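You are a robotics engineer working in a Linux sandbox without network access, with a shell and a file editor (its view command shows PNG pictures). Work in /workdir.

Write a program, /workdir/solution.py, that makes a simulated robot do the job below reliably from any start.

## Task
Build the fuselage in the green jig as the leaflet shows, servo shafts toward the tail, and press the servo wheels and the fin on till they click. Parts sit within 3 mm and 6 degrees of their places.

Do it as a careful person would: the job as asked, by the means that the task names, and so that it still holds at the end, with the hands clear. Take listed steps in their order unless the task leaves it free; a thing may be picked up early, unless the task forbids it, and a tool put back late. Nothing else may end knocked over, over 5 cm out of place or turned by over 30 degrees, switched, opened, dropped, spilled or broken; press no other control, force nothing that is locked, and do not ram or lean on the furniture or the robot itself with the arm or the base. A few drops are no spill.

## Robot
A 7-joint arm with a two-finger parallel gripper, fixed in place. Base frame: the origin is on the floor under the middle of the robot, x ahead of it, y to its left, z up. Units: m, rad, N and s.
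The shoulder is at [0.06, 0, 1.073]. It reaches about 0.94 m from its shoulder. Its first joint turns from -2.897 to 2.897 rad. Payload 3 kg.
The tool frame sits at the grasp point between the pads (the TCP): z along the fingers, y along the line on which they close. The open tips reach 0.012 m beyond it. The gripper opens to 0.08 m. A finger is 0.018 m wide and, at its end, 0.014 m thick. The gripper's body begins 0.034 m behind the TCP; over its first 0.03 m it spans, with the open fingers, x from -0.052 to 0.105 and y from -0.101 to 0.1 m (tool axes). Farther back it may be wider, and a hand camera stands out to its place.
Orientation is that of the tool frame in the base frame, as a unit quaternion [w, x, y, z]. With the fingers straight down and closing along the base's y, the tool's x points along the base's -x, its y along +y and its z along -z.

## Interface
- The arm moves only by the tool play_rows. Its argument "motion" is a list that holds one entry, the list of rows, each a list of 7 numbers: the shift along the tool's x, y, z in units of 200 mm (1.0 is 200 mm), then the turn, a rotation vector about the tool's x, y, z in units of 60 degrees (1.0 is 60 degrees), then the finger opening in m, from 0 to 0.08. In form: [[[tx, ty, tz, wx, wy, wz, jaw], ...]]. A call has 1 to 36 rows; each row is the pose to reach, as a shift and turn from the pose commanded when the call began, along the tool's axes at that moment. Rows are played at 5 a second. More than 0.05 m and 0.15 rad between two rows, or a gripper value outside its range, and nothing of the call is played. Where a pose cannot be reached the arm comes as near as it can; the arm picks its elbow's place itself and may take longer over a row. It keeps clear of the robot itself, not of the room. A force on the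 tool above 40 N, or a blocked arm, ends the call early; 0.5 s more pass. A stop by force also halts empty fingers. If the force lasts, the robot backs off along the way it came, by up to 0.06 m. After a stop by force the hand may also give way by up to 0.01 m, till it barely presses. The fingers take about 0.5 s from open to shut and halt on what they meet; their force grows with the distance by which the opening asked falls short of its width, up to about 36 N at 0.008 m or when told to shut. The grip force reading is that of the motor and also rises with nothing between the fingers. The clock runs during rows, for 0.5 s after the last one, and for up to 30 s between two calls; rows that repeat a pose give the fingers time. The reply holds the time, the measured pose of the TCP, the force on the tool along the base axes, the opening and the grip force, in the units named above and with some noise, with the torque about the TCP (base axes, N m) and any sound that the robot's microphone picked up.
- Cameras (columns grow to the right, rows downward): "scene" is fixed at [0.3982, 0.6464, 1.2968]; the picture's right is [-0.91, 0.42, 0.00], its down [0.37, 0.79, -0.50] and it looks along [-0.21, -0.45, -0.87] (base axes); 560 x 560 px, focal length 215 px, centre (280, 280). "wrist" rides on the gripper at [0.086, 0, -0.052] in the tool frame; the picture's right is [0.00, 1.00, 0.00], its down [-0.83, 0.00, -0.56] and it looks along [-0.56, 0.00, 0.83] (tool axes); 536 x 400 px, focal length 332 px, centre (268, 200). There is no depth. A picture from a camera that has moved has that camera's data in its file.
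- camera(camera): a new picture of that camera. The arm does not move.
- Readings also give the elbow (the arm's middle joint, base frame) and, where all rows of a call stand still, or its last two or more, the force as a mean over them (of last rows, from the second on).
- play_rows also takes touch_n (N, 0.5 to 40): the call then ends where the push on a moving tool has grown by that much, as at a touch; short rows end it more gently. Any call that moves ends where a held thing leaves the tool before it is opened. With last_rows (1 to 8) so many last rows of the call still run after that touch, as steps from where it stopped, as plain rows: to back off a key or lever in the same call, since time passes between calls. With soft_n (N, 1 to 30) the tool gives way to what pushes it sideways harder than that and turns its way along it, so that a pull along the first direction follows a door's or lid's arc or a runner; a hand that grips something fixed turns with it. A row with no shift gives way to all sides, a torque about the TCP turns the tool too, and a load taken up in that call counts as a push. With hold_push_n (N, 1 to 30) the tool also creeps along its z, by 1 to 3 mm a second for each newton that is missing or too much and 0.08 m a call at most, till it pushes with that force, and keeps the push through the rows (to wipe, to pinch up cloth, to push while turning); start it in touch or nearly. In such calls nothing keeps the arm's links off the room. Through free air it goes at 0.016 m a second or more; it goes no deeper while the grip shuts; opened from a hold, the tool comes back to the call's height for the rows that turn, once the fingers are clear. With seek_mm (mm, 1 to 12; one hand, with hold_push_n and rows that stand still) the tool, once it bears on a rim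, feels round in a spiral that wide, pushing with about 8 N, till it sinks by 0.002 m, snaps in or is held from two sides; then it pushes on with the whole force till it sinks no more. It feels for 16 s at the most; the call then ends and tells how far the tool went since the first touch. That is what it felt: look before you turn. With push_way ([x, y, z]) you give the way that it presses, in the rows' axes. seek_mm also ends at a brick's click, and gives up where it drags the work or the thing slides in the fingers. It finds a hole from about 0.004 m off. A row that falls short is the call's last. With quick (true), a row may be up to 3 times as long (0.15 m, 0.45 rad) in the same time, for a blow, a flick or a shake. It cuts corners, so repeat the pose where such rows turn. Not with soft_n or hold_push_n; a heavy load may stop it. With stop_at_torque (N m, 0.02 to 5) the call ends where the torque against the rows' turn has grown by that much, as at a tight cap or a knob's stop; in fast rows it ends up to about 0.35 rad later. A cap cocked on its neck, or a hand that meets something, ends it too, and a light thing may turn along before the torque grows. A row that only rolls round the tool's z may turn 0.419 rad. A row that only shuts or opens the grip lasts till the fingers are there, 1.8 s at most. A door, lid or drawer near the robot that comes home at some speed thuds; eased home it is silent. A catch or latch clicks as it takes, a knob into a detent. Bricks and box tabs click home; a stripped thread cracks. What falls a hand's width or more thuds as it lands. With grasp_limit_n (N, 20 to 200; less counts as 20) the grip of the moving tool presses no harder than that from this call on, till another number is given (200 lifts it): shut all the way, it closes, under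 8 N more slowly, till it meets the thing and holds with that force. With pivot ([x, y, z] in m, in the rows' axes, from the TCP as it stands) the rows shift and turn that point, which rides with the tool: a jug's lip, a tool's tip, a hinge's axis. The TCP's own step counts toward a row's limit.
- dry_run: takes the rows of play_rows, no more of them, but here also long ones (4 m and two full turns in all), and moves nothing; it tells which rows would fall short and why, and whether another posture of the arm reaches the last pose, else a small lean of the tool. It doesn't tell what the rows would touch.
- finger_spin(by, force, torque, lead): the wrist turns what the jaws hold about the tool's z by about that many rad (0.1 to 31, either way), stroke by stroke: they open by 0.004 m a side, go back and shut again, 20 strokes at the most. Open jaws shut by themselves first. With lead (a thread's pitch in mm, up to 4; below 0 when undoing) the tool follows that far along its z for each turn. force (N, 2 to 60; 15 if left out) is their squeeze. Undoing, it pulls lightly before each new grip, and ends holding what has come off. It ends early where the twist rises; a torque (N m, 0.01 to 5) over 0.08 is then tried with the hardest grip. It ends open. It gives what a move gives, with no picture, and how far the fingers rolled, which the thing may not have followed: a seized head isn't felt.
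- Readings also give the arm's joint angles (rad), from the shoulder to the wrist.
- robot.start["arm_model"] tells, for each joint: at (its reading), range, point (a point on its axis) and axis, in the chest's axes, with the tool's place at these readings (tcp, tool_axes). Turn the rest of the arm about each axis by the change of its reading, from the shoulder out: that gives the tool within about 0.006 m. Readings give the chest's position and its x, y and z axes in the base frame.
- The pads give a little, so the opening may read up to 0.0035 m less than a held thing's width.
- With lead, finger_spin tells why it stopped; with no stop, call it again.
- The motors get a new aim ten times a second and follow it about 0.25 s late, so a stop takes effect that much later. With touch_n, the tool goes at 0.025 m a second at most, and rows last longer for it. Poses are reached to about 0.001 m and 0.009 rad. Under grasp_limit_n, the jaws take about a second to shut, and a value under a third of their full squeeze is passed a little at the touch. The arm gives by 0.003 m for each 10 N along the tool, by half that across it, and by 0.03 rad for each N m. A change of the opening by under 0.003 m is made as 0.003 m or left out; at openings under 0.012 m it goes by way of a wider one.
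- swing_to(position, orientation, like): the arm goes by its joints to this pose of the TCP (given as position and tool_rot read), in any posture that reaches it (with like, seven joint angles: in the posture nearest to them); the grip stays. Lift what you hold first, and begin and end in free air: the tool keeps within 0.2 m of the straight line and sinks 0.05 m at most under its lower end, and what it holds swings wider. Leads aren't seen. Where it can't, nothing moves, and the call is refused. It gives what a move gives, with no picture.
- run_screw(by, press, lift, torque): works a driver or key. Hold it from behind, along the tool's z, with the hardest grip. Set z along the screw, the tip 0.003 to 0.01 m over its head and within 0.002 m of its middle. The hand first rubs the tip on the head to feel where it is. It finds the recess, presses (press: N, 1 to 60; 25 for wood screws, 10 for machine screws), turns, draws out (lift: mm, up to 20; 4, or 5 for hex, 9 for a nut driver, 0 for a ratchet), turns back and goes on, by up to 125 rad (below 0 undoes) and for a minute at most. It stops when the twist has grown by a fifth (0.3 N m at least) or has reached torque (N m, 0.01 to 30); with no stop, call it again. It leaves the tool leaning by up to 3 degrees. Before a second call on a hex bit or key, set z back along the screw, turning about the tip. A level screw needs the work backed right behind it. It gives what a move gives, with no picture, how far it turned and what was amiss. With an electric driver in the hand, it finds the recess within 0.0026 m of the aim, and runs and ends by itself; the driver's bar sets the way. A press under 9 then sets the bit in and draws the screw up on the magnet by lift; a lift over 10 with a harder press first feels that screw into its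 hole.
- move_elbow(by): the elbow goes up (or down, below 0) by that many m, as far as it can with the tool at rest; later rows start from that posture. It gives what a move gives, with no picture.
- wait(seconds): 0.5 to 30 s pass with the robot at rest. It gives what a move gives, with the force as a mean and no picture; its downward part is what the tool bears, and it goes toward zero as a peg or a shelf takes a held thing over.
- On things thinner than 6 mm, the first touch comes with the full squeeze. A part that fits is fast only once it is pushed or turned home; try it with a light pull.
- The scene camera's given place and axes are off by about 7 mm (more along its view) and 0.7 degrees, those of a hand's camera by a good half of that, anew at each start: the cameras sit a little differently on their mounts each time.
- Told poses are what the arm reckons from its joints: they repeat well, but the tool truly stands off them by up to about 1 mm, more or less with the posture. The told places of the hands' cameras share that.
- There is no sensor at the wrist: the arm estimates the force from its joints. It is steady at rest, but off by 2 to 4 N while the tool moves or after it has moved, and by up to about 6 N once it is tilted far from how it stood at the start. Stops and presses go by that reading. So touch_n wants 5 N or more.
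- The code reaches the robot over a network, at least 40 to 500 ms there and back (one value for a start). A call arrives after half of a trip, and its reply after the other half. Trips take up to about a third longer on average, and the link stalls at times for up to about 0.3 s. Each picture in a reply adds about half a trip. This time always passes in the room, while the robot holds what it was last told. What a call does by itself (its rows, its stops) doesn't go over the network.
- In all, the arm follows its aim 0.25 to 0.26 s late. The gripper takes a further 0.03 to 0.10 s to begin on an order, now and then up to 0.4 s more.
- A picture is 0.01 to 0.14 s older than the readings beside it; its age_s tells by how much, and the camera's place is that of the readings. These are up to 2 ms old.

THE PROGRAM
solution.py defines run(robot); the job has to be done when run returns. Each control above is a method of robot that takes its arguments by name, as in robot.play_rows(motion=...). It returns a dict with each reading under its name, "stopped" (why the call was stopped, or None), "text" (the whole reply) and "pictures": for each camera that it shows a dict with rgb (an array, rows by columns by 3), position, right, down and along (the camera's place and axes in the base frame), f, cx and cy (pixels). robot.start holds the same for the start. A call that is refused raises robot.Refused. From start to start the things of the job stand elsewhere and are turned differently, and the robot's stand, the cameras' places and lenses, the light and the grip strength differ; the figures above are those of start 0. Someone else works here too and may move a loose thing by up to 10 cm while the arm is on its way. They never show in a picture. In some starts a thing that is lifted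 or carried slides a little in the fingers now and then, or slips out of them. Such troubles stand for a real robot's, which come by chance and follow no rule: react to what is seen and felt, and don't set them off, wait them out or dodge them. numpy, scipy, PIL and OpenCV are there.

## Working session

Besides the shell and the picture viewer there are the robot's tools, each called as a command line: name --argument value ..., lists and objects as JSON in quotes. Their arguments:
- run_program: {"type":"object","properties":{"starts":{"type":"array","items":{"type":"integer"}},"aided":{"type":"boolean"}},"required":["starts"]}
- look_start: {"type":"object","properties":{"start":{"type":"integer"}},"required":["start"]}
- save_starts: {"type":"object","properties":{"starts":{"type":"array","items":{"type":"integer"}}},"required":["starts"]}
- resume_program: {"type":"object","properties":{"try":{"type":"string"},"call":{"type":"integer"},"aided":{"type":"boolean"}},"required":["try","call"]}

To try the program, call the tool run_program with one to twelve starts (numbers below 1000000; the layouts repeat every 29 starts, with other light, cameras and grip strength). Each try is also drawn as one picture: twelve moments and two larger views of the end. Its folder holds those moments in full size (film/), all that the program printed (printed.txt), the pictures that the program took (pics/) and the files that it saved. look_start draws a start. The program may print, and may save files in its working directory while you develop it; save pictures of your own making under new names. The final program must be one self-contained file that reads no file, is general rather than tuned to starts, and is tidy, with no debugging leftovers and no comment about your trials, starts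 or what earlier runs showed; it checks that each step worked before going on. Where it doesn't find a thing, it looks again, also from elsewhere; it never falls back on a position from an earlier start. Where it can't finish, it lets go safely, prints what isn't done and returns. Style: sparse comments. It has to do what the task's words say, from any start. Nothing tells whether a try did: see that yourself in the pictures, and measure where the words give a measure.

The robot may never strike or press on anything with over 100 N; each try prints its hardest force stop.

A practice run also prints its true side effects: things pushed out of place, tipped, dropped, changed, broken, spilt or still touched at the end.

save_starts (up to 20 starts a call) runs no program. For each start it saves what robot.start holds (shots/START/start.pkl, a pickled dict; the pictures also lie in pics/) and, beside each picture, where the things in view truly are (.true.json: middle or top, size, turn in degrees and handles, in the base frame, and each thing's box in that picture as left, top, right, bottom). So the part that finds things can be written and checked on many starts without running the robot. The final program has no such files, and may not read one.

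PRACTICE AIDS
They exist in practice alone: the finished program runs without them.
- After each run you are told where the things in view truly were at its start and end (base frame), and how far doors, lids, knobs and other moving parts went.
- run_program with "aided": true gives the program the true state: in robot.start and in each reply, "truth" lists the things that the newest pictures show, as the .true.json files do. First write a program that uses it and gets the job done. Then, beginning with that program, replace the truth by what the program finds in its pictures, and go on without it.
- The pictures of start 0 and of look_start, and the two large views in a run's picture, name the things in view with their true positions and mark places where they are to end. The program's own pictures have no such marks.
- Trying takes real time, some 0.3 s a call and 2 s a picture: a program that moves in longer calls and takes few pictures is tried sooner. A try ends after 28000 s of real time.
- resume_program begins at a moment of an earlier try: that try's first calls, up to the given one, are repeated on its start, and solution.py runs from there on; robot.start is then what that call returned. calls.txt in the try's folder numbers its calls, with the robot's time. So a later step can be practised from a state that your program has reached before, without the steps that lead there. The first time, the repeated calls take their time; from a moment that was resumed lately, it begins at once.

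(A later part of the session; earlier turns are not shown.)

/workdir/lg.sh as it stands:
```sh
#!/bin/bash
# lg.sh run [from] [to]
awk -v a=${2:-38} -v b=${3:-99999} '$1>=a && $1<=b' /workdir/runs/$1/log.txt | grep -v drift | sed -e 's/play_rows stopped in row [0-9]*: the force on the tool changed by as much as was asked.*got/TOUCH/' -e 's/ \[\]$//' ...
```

```bash
cd /workdir && for r in 4 12 21; do ./lg.sh 013_start$r | grep "pushed\|sought\|check\|TROUBLE\|in hand True\|aside" | cut -c1-110 | sed 's/the tool went since the first touch//' | awk '$1<430'; echo; done
```

```text
63 pushed -.45 [-.7, -2.5, 8.7] [.4 -.8 .4|0 -.1 .1]
71 check battery .53 .64 [1.0 .6 0|.3 -.3 .6]
98 pushed -.20 [1.0, .9, 3.4] [.4 -.4 .2|-.2 -.2 .1]
106 check receiver .59 .53 [-.2 .2 -.4|-.5 -.2 0]
133 pushed .70 [-.1, -4.0, 9.1] [.2 -.1 -.7|-.2 .2 -.2]
141 check firewall .51 .80 [0 .1 -.1|.3 -.2 .4]
168 pushed -.33 [2.2, 1.6, 7.8] [-.2 -.4 .3|-.1 .2 -.3]
176 check window former .59 .61 [-.3 -.4 -.3|0 0 .2]
203 pushed .56 [1.7, .8, 2.8] [0 .3 -.6|0 .1 .1]
211 check forked former .58 .65 [-.2 0 .1|-.2 -.1 -.1]
238 pushed -.82 [1.0, .8, 7.2] [.1 -.5 .8|0 .5 .1]
246 check low former .56 .80 [-.3 -.3 -.3|-.1 0 -.1]
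273 pushed -.44 [.7, .1, 6.9] [.3 -.3 .4|.1 -.2 -.1]
281 check side .63 .52 [.3 .3 -.3|.3 0 .2]
308 pushed -.45 [-1.0, -1.6, 9.6] [-.9 -.3 .4|-.3 .1 -.1]
316 check side .59 .38 [-.7 -.1 -.3|-.2 0 0]
343 pushed -1.57 [-1.4, -1.5, 4.7] [-.6 -.4 1.5|0 0 .1]
351 check boom .61 .70 [-1.0 .3 -.8|.3 -.3 -.3]
377 pushed .67 [1.3, -.7, 10.1] [.4 -1.0 -.6|.2 -.1 -.2]
385 check servo plate .53 .79 [-.5 1.5 -.4|-.3 .1 .3]
412 pushed -.51 [.5, .7, 7.3] [.4 .4 .5|-.1 -.3 -.1]
419 check servo .38 .76 [-1.4 2.3 -.6|.4 .2 1.5]

63 pushed -.51 [-1.4, .7, 7.3] [0 -.5 .5|-.1 .1 0]
71 check battery .61 .69 [.5 .5 -.1|-.5 -.7 -.2]
99 pushed .86 [-3.3, 1.8, 2.8] [.1 .5 -.9|-.1 .4 -.3]
107 check receiver .59 .50 [.7 .1 -.5|-2.2 .3 0]
134 pushed 10.80 [-2.7, 3.9, .5] [-.6 -.7 -10.8|0 .2 .4]
137 sought .15 [': [.0001, -.0017, -.0108]'] [1.1 .3 -.2|0 .8 -.3]
145 check firewall .47 .73 [1.0 -.3 .2|0 -1.2 -.1]
172 pushed -.50 [-1.3, -1.4, 6.7] [-.2 -.4 .5|-.2 0 0]
180 check window former .59 .63 [0 -.1 .4|.3 -.1 -.1]
194 TROUBLE the fingers met something by the forked former
223 pushed .63 [.6, 2.4, 1.8] [-.7 0 -.6|-.3 .1 -.1]
231 check forked former .52 .61 [.2 -.2 0|0 -.3 .3]
245 TROUBLE the fingers met something by the low former
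274 pushed -1.59 [-1.2, -.5, 1.7] [.3 -.3 1.6|0 .3 .4]
282 check low former .55 .75 [0 1.1 -1.0|.5 .3 -.3]
309 pushed -.58 [-.8, 1.7, 2.6] [-.6 -.1 .5|-.1 -.6 -.1]
317 check side .58 .51 [-.1 .4 -.3|.3 .1 .2]
344 pushed .09 [-.8, 1.6, 1.8] [-.6 -.2 -.2|-.1 -.1 -.3]
352 check side .58 .42 [-.2 .9 -.2|.2 0 0]
365 aside boom (-110.0 -50.0 8.0|-90.0 0 0) (-115.0 0 6.0|0 0 180.0) 10 (24.00 24.00) 1.97
387 TROUBLE the swing was stopped: the force on the tool passed its limit at 40 N (the readings are from after
415 pushed .21 [-2.5, -.8, 4.6] [.1 .5 -.2|-.1 .5 0]
423 check boom .53 .70 [.3 .5 -.4|1.2 -.1 0]

42 aside boom (-90.0 -50.0 8.0|120.0 0 0) (-10.0 0 10.0|0 0 180.0) 10 (24.00 24.00) .95
89 pushed -.02 [1.9, 1.6, 2.5] [.2 -.8 0|-.1 .2 0]
97 check battery .52 .67 [.5 .6 0|.1 -.3 .8]
124 pushed -.19 [-.9, .8, 8.6] [-.1 -.4 .2|-.4 -.1 -.1]
132 check receiver .59 .57 [-.1 -.2 -.3|-.8 -.3 .8]
159 pushed .06 [.1, -.2, 2.9] [.4 -.3 -.1|.2 .4 -.1]
167 check firewall .46 .74 [.7 -.4 .2|-.1 -.7 0]
194 pushed -.54 [.2, 1.0, 6.7] [.5 -.4 .5|-.2 .2 -.2]
202 check window former .59 .67 [-.2 .4 -.4|0 -.1 .1]
229 pushed -.49 [-1.4, -.1, 6.9] [-.4 -.3 .5|.2 0 -.3]
237 check forked former .53 .70 [.2 -.6 .9|-.1 0 .4]
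264 pushed -1.33 [.3, 1.4, 5.5] [-.3 .4 1.3|.3 .1 .1]
272 check low former .49 .84 [.6 .1 .3|.1 -.4 -.2]
299 pushed -.63 [-1.0, -.8, 7.2] [.1 -.1 .7|.3 0 -.2]
307 check side .54 .49 [.5 .8 -.1|.3 .3 .1]
334 pushed -.88 [-.1, -1.7, 8.6] [-.7 .2 .7|-.3 0 0]
342 check side .63 .22 [.3 -.2 0|-.1 0 0]
369 pushed -1.23 [1.1, 2.0, 4.0] [-.9 .1 1.2|-.1 -.3 .2]
377 check boom .44 .67 [1.0 -.1 -.4|.7 -.3 -.1]
403 pushed .09 [.4, 1.1, 1.9] [.6 .2 -.2|-.1 0 0]
411 check servo plate .57 .82 [.8 -.1 .1|.1 -.1 0]
```

```bash
cd /workdir && wc -l src/*.py && ls runs | tail -20
```

```text
  239 src/a_geometry.py
  119 src/b_models.py
  154 src/c_edges.py
  306 src/c_search.py
   66 src/d_jig.py
  184 src/e_arm.py
  136 src/f_parts.py
  243 src/g_bench.py
  129 src/h_plan.py
  227 src/i_build.py
   51 src/z_dev.py
 1854 total
009_start2
010_start29
010_start30
010_start31
010_start32
010_start33
010_start34
010_start35
010_start36
010_start37
010_start38
011_start13
011_start2
012_start12
012_start14
012_start2
012_start4
013_start12
013_start21
013_start4
```

```bash
cd /workdir && cat src/a_geometry.py src/b_models.py
```

```text
"""Builds the model fuselage in its jig.

Lengths are in mm. Poses are 4x4 matrices, mostly in the jig's frame: x from the
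nose slot to the tail, y toward the rack of formers, z up from the table.
"""
import itertools
import math

import cv2
import numpy as np
from scipy.optimize import least_squares
from scipy.spatial import cKDTree
from scipy.spatial.transform import Rotation

EX, EY, EZ = np.eye(3)
DEG = math.pi / 180


# ---------------------------------------------------------------- poses

def unit(v):
    v = np.asarray(v, float)
    return v / np.maximum(np.linalg.norm(v, axis=-1, keepdims=True), 1e-12)


def rotation(vector):
    return cv2.Rodrigues(np.asarray(vector, float))[0]


def rotvec(matrix):
    return Rotation.from_matrix(matrix[:3, :3]).as_rotvec()


def pose(position=(0, 0, 0), axes=np.eye(3)):
    T = np.eye(4)
    T[:3, :3] = axes
    T[:3, 3] = position
    return T


def shift(x=0.0, y=0.0, z=0.0):
    return pose((x, y, z))


def turn(axis, degrees):
    return pose(axes=rotation(np.asarray(axis) * degrees * DEG))


def inv(T):
    return pose(-T[:3, :3].T @ T[:3, 3], T[:3, :3].T)


def apply(T, points):
    return np.asarray(points, float) @ T[:3, :3].T + T[:3, 3]


def nudged(T, step):
    """T moved by a shift and a rotation vector along its own axes."""
    return T @ pose(step[:3], rotation(step[3:]))


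def difference(A, B):
    """The step that takes A to B."""
    D = inv(A) @ B
    return np.r_[D[:3, 3], rotvec(D)]


def apart(A, B):
    d = difference(A, B)
    return np.linalg.norm(d[:3]), np.linalg.norm(d[3:]) / DEG


def heading(T):
    return math.atan2(T[1, 0], T[0, 0]) / DEG


def stiffness(mm, degrees):
    """Information matrix of a pose that is known this well."""
    sigma = np.r_[np.broadcast_to(mm, 3), np.broadcast_to(degrees, 3) * DEG]
    return np.diag(1 / sigma ** 2)


def adjoint(T):
    """Turns a step along the axes of T into the same step in the frame that T is given in."""
    R = T[:3, :3]
    return np.block([[R, np.cross(T[:3, 3], R.T).T], [np.zeros((3, 3)), R]])


def place_all(poses, points):
    """The points under each of many poses."""
    poses = np.asarray(poses)
    return points @ poses[:, :3, :3].transpose(0, 2, 1) + poses[:, None, :3, 3]


# ---------------------------------------------------------------- solids

PRISM_AXES = {'x': np.array([EY, EZ, EX]).T, 'y': np.array([EX, EZ, EY]).T, 'z': np.eye(3)}


def rect(u0, u1, v0, v1):
    return [(u0, v0), (u1, v0), (u1, v1), (u0, v1)]


def octagon(u0, u1, v0, v1, cut):
    return [(u0 + cut, v0), (u1 - cut, v0), (u1, v0 + cut), (u1, v1 - cut),
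            (u1 - cut, v1), (u0 + cut, v1), (u0, v1 - cut), (u0, v0 + cut)]


def circle(u, v, radius, n=20):
    a = np.arange(n) * 2 * math.pi / n
    return np.c_[u + radius * np.cos(a), v + radius * np.sin(a)]


def mirrored(half):
    return list(half) + [(-u, v) for u, v in reversed(half)]


class Prism:
    """An outline with holes, drawn out along one axis; its edges may be rounded."""

    def __init__(self, paint, axis, lo, hi, outline, holes=(), radius=0.0, faint_foot=False):
        self.paint, self.lo, self.hi, self.radius, self.faint_foot = paint, lo, hi, radius, faint_foot
        self.side_paint = 'burnt' if paint in ('wood', 'ply') else paint
        self.axes = PRISM_AXES[axis]
        rings = []
        for k, ring in enumerate([outline, *holes]):
            ring = np.array(ring, float)
            after = np.roll(ring, -1, 0)
            area = (ring[:, 0] * after[:, 1] - ring[:, 1] * after[:, 0]).sum()
            rings.append(ring if (area > 0) == (k == 0) else ring[::-1])
        self.rings, self.a = rings, np.vstack(rings)
        self.b = np.vstack([np.roll(r, -1, 0) for r in rings])
        self.normal = unit(self.b - self.a) @ np.array([[0, -1], [1, 0]])
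        before = np.vstack([np.roll(r, 1, 0) for r in rings])
        self.normal_before = unit(self.a - before) @ np.array([[0, -1], [1, 0]])
        self.low = np.r_[self.a.min(0), lo]
        self.high = np.r_[self.a.max(0), hi]
        self.corners = np.array(list(itertools.product(*zip(self.low, self.high)))) @ self.axes.T

    def lift(self, uv, w):
        return np.c_[uv, np.broadcast_to(w, len(uv))] @ self.axes.T

    def edges(self):
        """Per edge: both ends and the normals of the two faces that meet there."""
        a0, a1 = self.lift(self.a, self.lo), self.lift(self.a, self.hi)
        b0, b1 = self.lift(self.b, self.lo), self.lift(self.b, self.hi)
        side, cap = self.lift(self.normal, 0), self.lift(0 * self.a, 1)
        return np.stack([np.vstack([a0, a1, a0]), np.vstack([b0, b1, a1]), np.vstack([side] * 3),
                         np.vstack([-cap, cap, self.lift(self.normal_before, 0)])], 1)

    def covers(self, uv):
        a, b = self.a[None], self.b[None]
        u, v = uv[:, None, 0], uv[:, None, 1]
        spans = (a[..., 1] > v) != (b[..., 1] > v)
        slope = (b[..., 0] - a[..., 0]) / (b[..., 1] - a[..., 1] + 1e-12)
        return (spans & (u < a[..., 0] + (v - a[..., 1]) * slope)).sum(1) % 2 == 1

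    def contains(self, points):
        p = points @ self.axes
        inside = ((p > self.low) & (p < self.high)).all(1)
        inside[inside] = self.covers(p[inside, :2])
        return inside

    def surface(self, gap):
        """Points and normals all over the faces."""
        def spaced(lo, hi):
            n = max(1, round((hi - lo) / gap))
            return lo + (np.arange(n) + 0.5) / n * (hi - lo)

        grid = np.array(list(itertools.product(*map(spaced, self.low[:2], self.high[:2]))))
        grid = grid[self.covers(grid)]
        points = [self.lift(grid, self.lo), self.lift(grid, self.hi)]
        normals = [self.lift(0 * grid, -1), self.lift(0 * grid, 1)]
        for a, b, n in zip(self.a, self.b, self.normal):
            length = np.linalg.norm(b - a)
            s, w = (m.ravel() for m in np.meshgrid(spaced(0, length), spaced(self.lo, self.hi)))
            points.append(self.lift(a + s[:, None] * (b - a) / length, w))
            normals.append(self.lift(np.tile(n, (len(s), 1)), 0))
        return np.vstack(points), np.vstack(normals)

    def hides(self, points, eye, slack):
        """Which points lie more than slack behind the solid, seen from the eye."""
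        p, e = points @ self.axes, eye @ self.axes
        ray = e - p
        first = (slack + self.radius) / np.linalg.norm(ray, axis=1)
        hidden = np.zeros(len(p), bool)
        if not self.lo <= e[2] <= self.hi:
            t = (np.clip(e[2], self.lo, self.hi) - p[:, 2]) / (ray[:, 2] + 1e-12)
            hidden = (t > first) & (t < 1)
            hidden[hidden] = self.covers(p[hidden, :2] + t[hidden, None] * ray[hidden, :2])
        front = ((e[:2] - self.a) * self.normal).sum(1) > 0
        a, n, along = self.a[front], self.normal[front], (self.b - self.a)[front]
        t = ((a * n).sum(1) - p[:, :2] @ n.T) / (ray[:, :2] @ n.T + 1e-12)
        w = p[:, 2:] + t * ray[:, 2:]
        s = (p[:, :2] @ along.T + t * (ray[:, :2] @ along.T) - (a * along).sum(1)) / (along ** 2).sum(1)
        crossing = (t > first[:, None]) & (t < 1) & (w > self.lo) & (w < self.hi) & (s >= 0) & (s <= 1)
        return hidden | crossing.any(1)


def box(paint, x0, x1, y0, y1, z0, z1, radius=0.0):
    return Prism(paint, 'z', z0, z1, rect(x0, x1, y0, y1), radius=radius)


def post(paint, x, y, radius, z0, z1, n=20):
    return Prism(paint, 'z', z0, z1, circle(x, y, radius, n))


class Shape:
    """A rigid set of prisms, with sample points on its edges and faces."""

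    def __init__(self, prisms, gap=2.0):
        self.prisms = prisms
        owner = np.concatenate([[k] * 3 * len(p.a) for k, p in enumerate(prisms)])
        edges = np.vstack([p.edges() for p in prisms])
        length = np.linalg.norm(edges[:, 1] - edges[:, 0], axis=1)
        count = np.maximum(1, np.round(length / gap)).astype(int)
        self.edge = np.repeat(np.arange(len(edges)), count)
        self.part_way = np.concatenate([(np.arange(n) + 0.5) / n for n in count])
        a, b, self.n1, self.n2 = edges[self.edge].transpose(1, 0, 2)
        self.points = a + self.part_way[:, None] * (b - a)
        self.tangent = unit(b - a)
        self.length = length[self.edge]
        faint = np.concatenate([np.repeat([p.faint_foot, False, False], len(p.a)) for p in prisms])
        self.share = (length / count / gap * np.where(faint, 0.15, 1))[self.edge]
        self.radius = np.array([p.radius for p in prisms])[owner[self.edge]]
        self.paint = np.array([p.paint for p in prisms])[owner[self.edge]]
        self.bend = (self.n1 * self.n2).sum(1)
        self.corners = edges[:, 0]
        self.low, self.high = self.corners.min(0), self.corners.max(0)
        self.middle = (self.low + self.high) / 2
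        faces = [p.surface(gap * 1.25) for p in prisms]
        skin, normal = (np.vstack(column) for column in zip(*faces))
        paint = np.concatenate([np.where(f[1] @ p.axes[:, 2], p.paint, p.side_paint) for p, f in zip(prisms, faces)])
        bare = ~self.contains(skin + 0.1 * normal)
        self.skin, self.skin_normal, self.skin_paint = skin[bare], normal[bare], paint[bare]
        self.cloud = np.vstack([self.skin, self.points[self.bend < 0.9]])

    def contains(self, points):
        return np.any([p.contains(points) for p in self.prisms], 0)


# ---------------------------------------------------------------- the kit

SLOTS = (0, 90, 180, 270)
DOWEL_HOLES = (-28, 28)


def jig():
    slots = [rect(x - 2.9, x + 2.9, -20, 20) for x in SLOTS]
    return [Prism('green', 'z', 0, 16, rect(-30, 500, -52, 52), slots),
            *[box('floor', x + 4, x + 86, -28.5, 28.5, 16, 19) for x in SLOTS[:3]],
            Prism('black', 'z', 19, 28, rect(7, 83, -18, 18), [rect(13.2, 76.8, -11.8, 11.8)]),
            Prism('black', 'z', 19, 28, rect(115, 155, -15, 15), [rect(121.2, 148.8, -8.8, 8.8)]),
            Prism('green', 'x', 402, 418, mirrored([(20, 16), (20, 47), (7.4, 47), (5.4, 44), (5.4, 38)])),
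            box('green', 453, 477, -12, 12, 16, 38, 0.8)]


def racks():
    def block(*size):
        return box('rack', *size, 0.8)

    def cradle(x0, x1, y, wide, gap, top, floor):
        outline = mirrored([(wide, 4), (wide, top), (gap, top), (gap, floor)])
        return Prism('rack', 'x', x0, x1, np.add(outline, (y, 0)))

    solids = [block(-65, 370, 87, 123, 0, 4), block(380, 440, -135, -65, 0, 4), block(535, 665, -185, 150, 0, 4)]
    for x in (-15, 97, 209, 321):
        solids += [block(x - 38, x + 38, 95, 103.1, 4, 14), block(x - 38, x + 38, 106.9, 115, 4, 14)]
    for x in (35, 205):
        solids += [block(x - 8, x + 8, -215, -78, 0, 4), cradle(x - 8, x + 8, -98, 14, 6, 26, 20)]
        solids += [cradle(x - 8, x + 8, y, 13, 2, 20, 6) for y in (-198, -153)]
    solids += [cradle(x, x + 8, y, 11, 3.4, 20, 16) for x in (380, 432) for y in (-120, -80)]
    solids += [block(x - 4, x + 4, -220, -150, 0, 12) for x in (365, 455)]
    solids += [block(x - 3, x + 3, -10, 50, 4, 14) for x in (582, 618)]
    for x in (570, 632):
        solids += [Prism('rack', 'z', 4, 12, rect(x - 17, x + 17, -173.5, -150.5),
                         [rect(x - 12.2, x + 12.2, -168.7, -155.3)]),
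                   post('rack', x, -112, 6, 4, 12, 16), post('rack', x, -112, 1.6, 12, 16, 8)]
    return solids


def former(height, paint='wood', cut=(), holes=()):
    half = [(18, 0), (18, 12), (39, 12), (39, 37), (34.5, 37), (32.8, 33), (32.8, 24), (29.2, 24),
            (29.2, height - 5), (26.7, height), *cut]
    return [Prism(paint, 'x', -1.5, 1.5, mirrored(half), holes)]


def formers():
    return [former(55, 'ply', holes=[circle(0, 40, 7)]), former(75, holes=[octagon(-19, 19, 29, 64, 5)]),
            former(75, cut=[(20, 75), (20, 51), (16, 47), (7.5, 47), (5.3, 43), (5.3, 34)]),
            former(49, cut=[(7.5, 49), (5.3, 45), (5.3, 34)])]


def battery():
    return [box('yellow', -31, 31, -11, 11, -16, 16, 2.5)]


def receiver():
    return [box('grey', -13, 13, -8, 8, -21, 21, 1.8)]


def side():
    bottom = [(x + u, v) for x in (-135, -45, 45, 135)
              for u, v in ((-3.3, 0), (-1.8, 4), (-1.8, 12), (1.8, 12), (1.8, 4), (3.3, 0))]
    top = [(146, 0), (146, 36), (130, 50), (102.3, 50), (100.3, 47), (100.3, 43), (79.7, 43), (79.7, 47),
           (77.7, 50), (62, 50), (50, 66), (-41, 66), (-51, 45), (-146, 45), (-146, 0)]
    holes = [octagon(-28, 28, 14, 40, 8), octagon(62, 118, 12, 32, 7), *[circle(x, 56, 3.5, 10) for x in DOWEL_HOLES]]
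    return [Prism('wood', 'y', -1.5, 1.5, bottom + top, holes)]


def boom():
    return [box('black', -163, 163, -5, 5, -5, 5, 0.5), box('floor', 109, 161, -12, 12, 5, 8),
            *[box('ply', x, x + 5, -9.5, 9.5, -8, 9) for x in (-67, -58)],
            *[post('white', x, 0, 2.5, 8, 20.5, 14) for x in (120, 150)]]


def servo_plate():
    outline = mirrored([(10, -36.5), (10, -28.7), (26, -28.7), (26, 28.7), (10, 28.7), (10, 36.5)])
    return [Prism('ply', 'z', -1.5, 1.5, outline, [rect(-11.9, 11.9, y - 6.4, y + 6.4) for y in (-17, 17)])]


def servo():
    return [box('blue', -11.4, 11.4, -5.9, 5.9, -16, 8, 0.7), box('blue', -16, -11.4, -5.9, 5.9, 0, 2, 0.3),
            box('blue', 11.4, 16, -5.9, 5.9, 0, 2, 0.3), post('blue', 5.5, 0, 5.6, 8, 12, 16),
            post('white', 5.5, 0, 2.2, 12, 15.4, 14)]


def wheel():
    return [Prism('white', 'z', 5.5, 9, circle(0, 0, 10.55, 28), faint_foot=True), post('white', 0, 0, 4.2, 0, 5.5, 14)]


def dowel():
    tips = [Prism('dowel', 'y', *sorted((sign * a, sign * b)), circle(0, 0, radius, 8), radius=0.3)
            for sign in (-1, 1) for a, b, radius in ((45.5, 48, 2.6), (48, 50, 1.9))]
    return [Prism('dowel', 'y', -45.5, 45.5, circle(0, 0, 3, 14)), *tips]


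def hatch():
    canopy = [(-35, 3), (35, 3), (35, 23), (3, 23), (-16, 16.5), (-35, 4.5)]
    return [box('red', -42.5, 42.5, -32.5, 32.5, 0, 3, 0.4), Prism('navy', 'y', -17, 17, canopy, radius=1.5),
            box('floor', -38, 38, -28, 28, -5, 0)]


def tailplane():
    half = [(-29, 12), (-8, 86), (20, 86), (29, 80)]
    outline = half + [(x, -y) for x, y in reversed(half)]
    return [Prism('red', 'z', -2, 2, outline, [circle(x, 0, 2.9, 14) for x in (-15, 15)])]


def fin():
    return [Prism('white', 'z', 0, 11, octagon(-24, 24, -7, 7, 3)),
            Prism('red', 'y', -2, 2, [(-23.2, 11), (29.5, 11), (31.5, 76.5), (25.8, 82), (8.2, 82)])]


FIXTURES = Shape(jig() + racks(), 2.5)
TABLE = Shape([box('table', -212, 697, -255, 455, -20, 0)], 40)
LEAFLET = Shape([box('paper', -210, 210, 0, 3, 0, 297)], 6)
LEAFLET_LEAN = turn(EX, -29)
```

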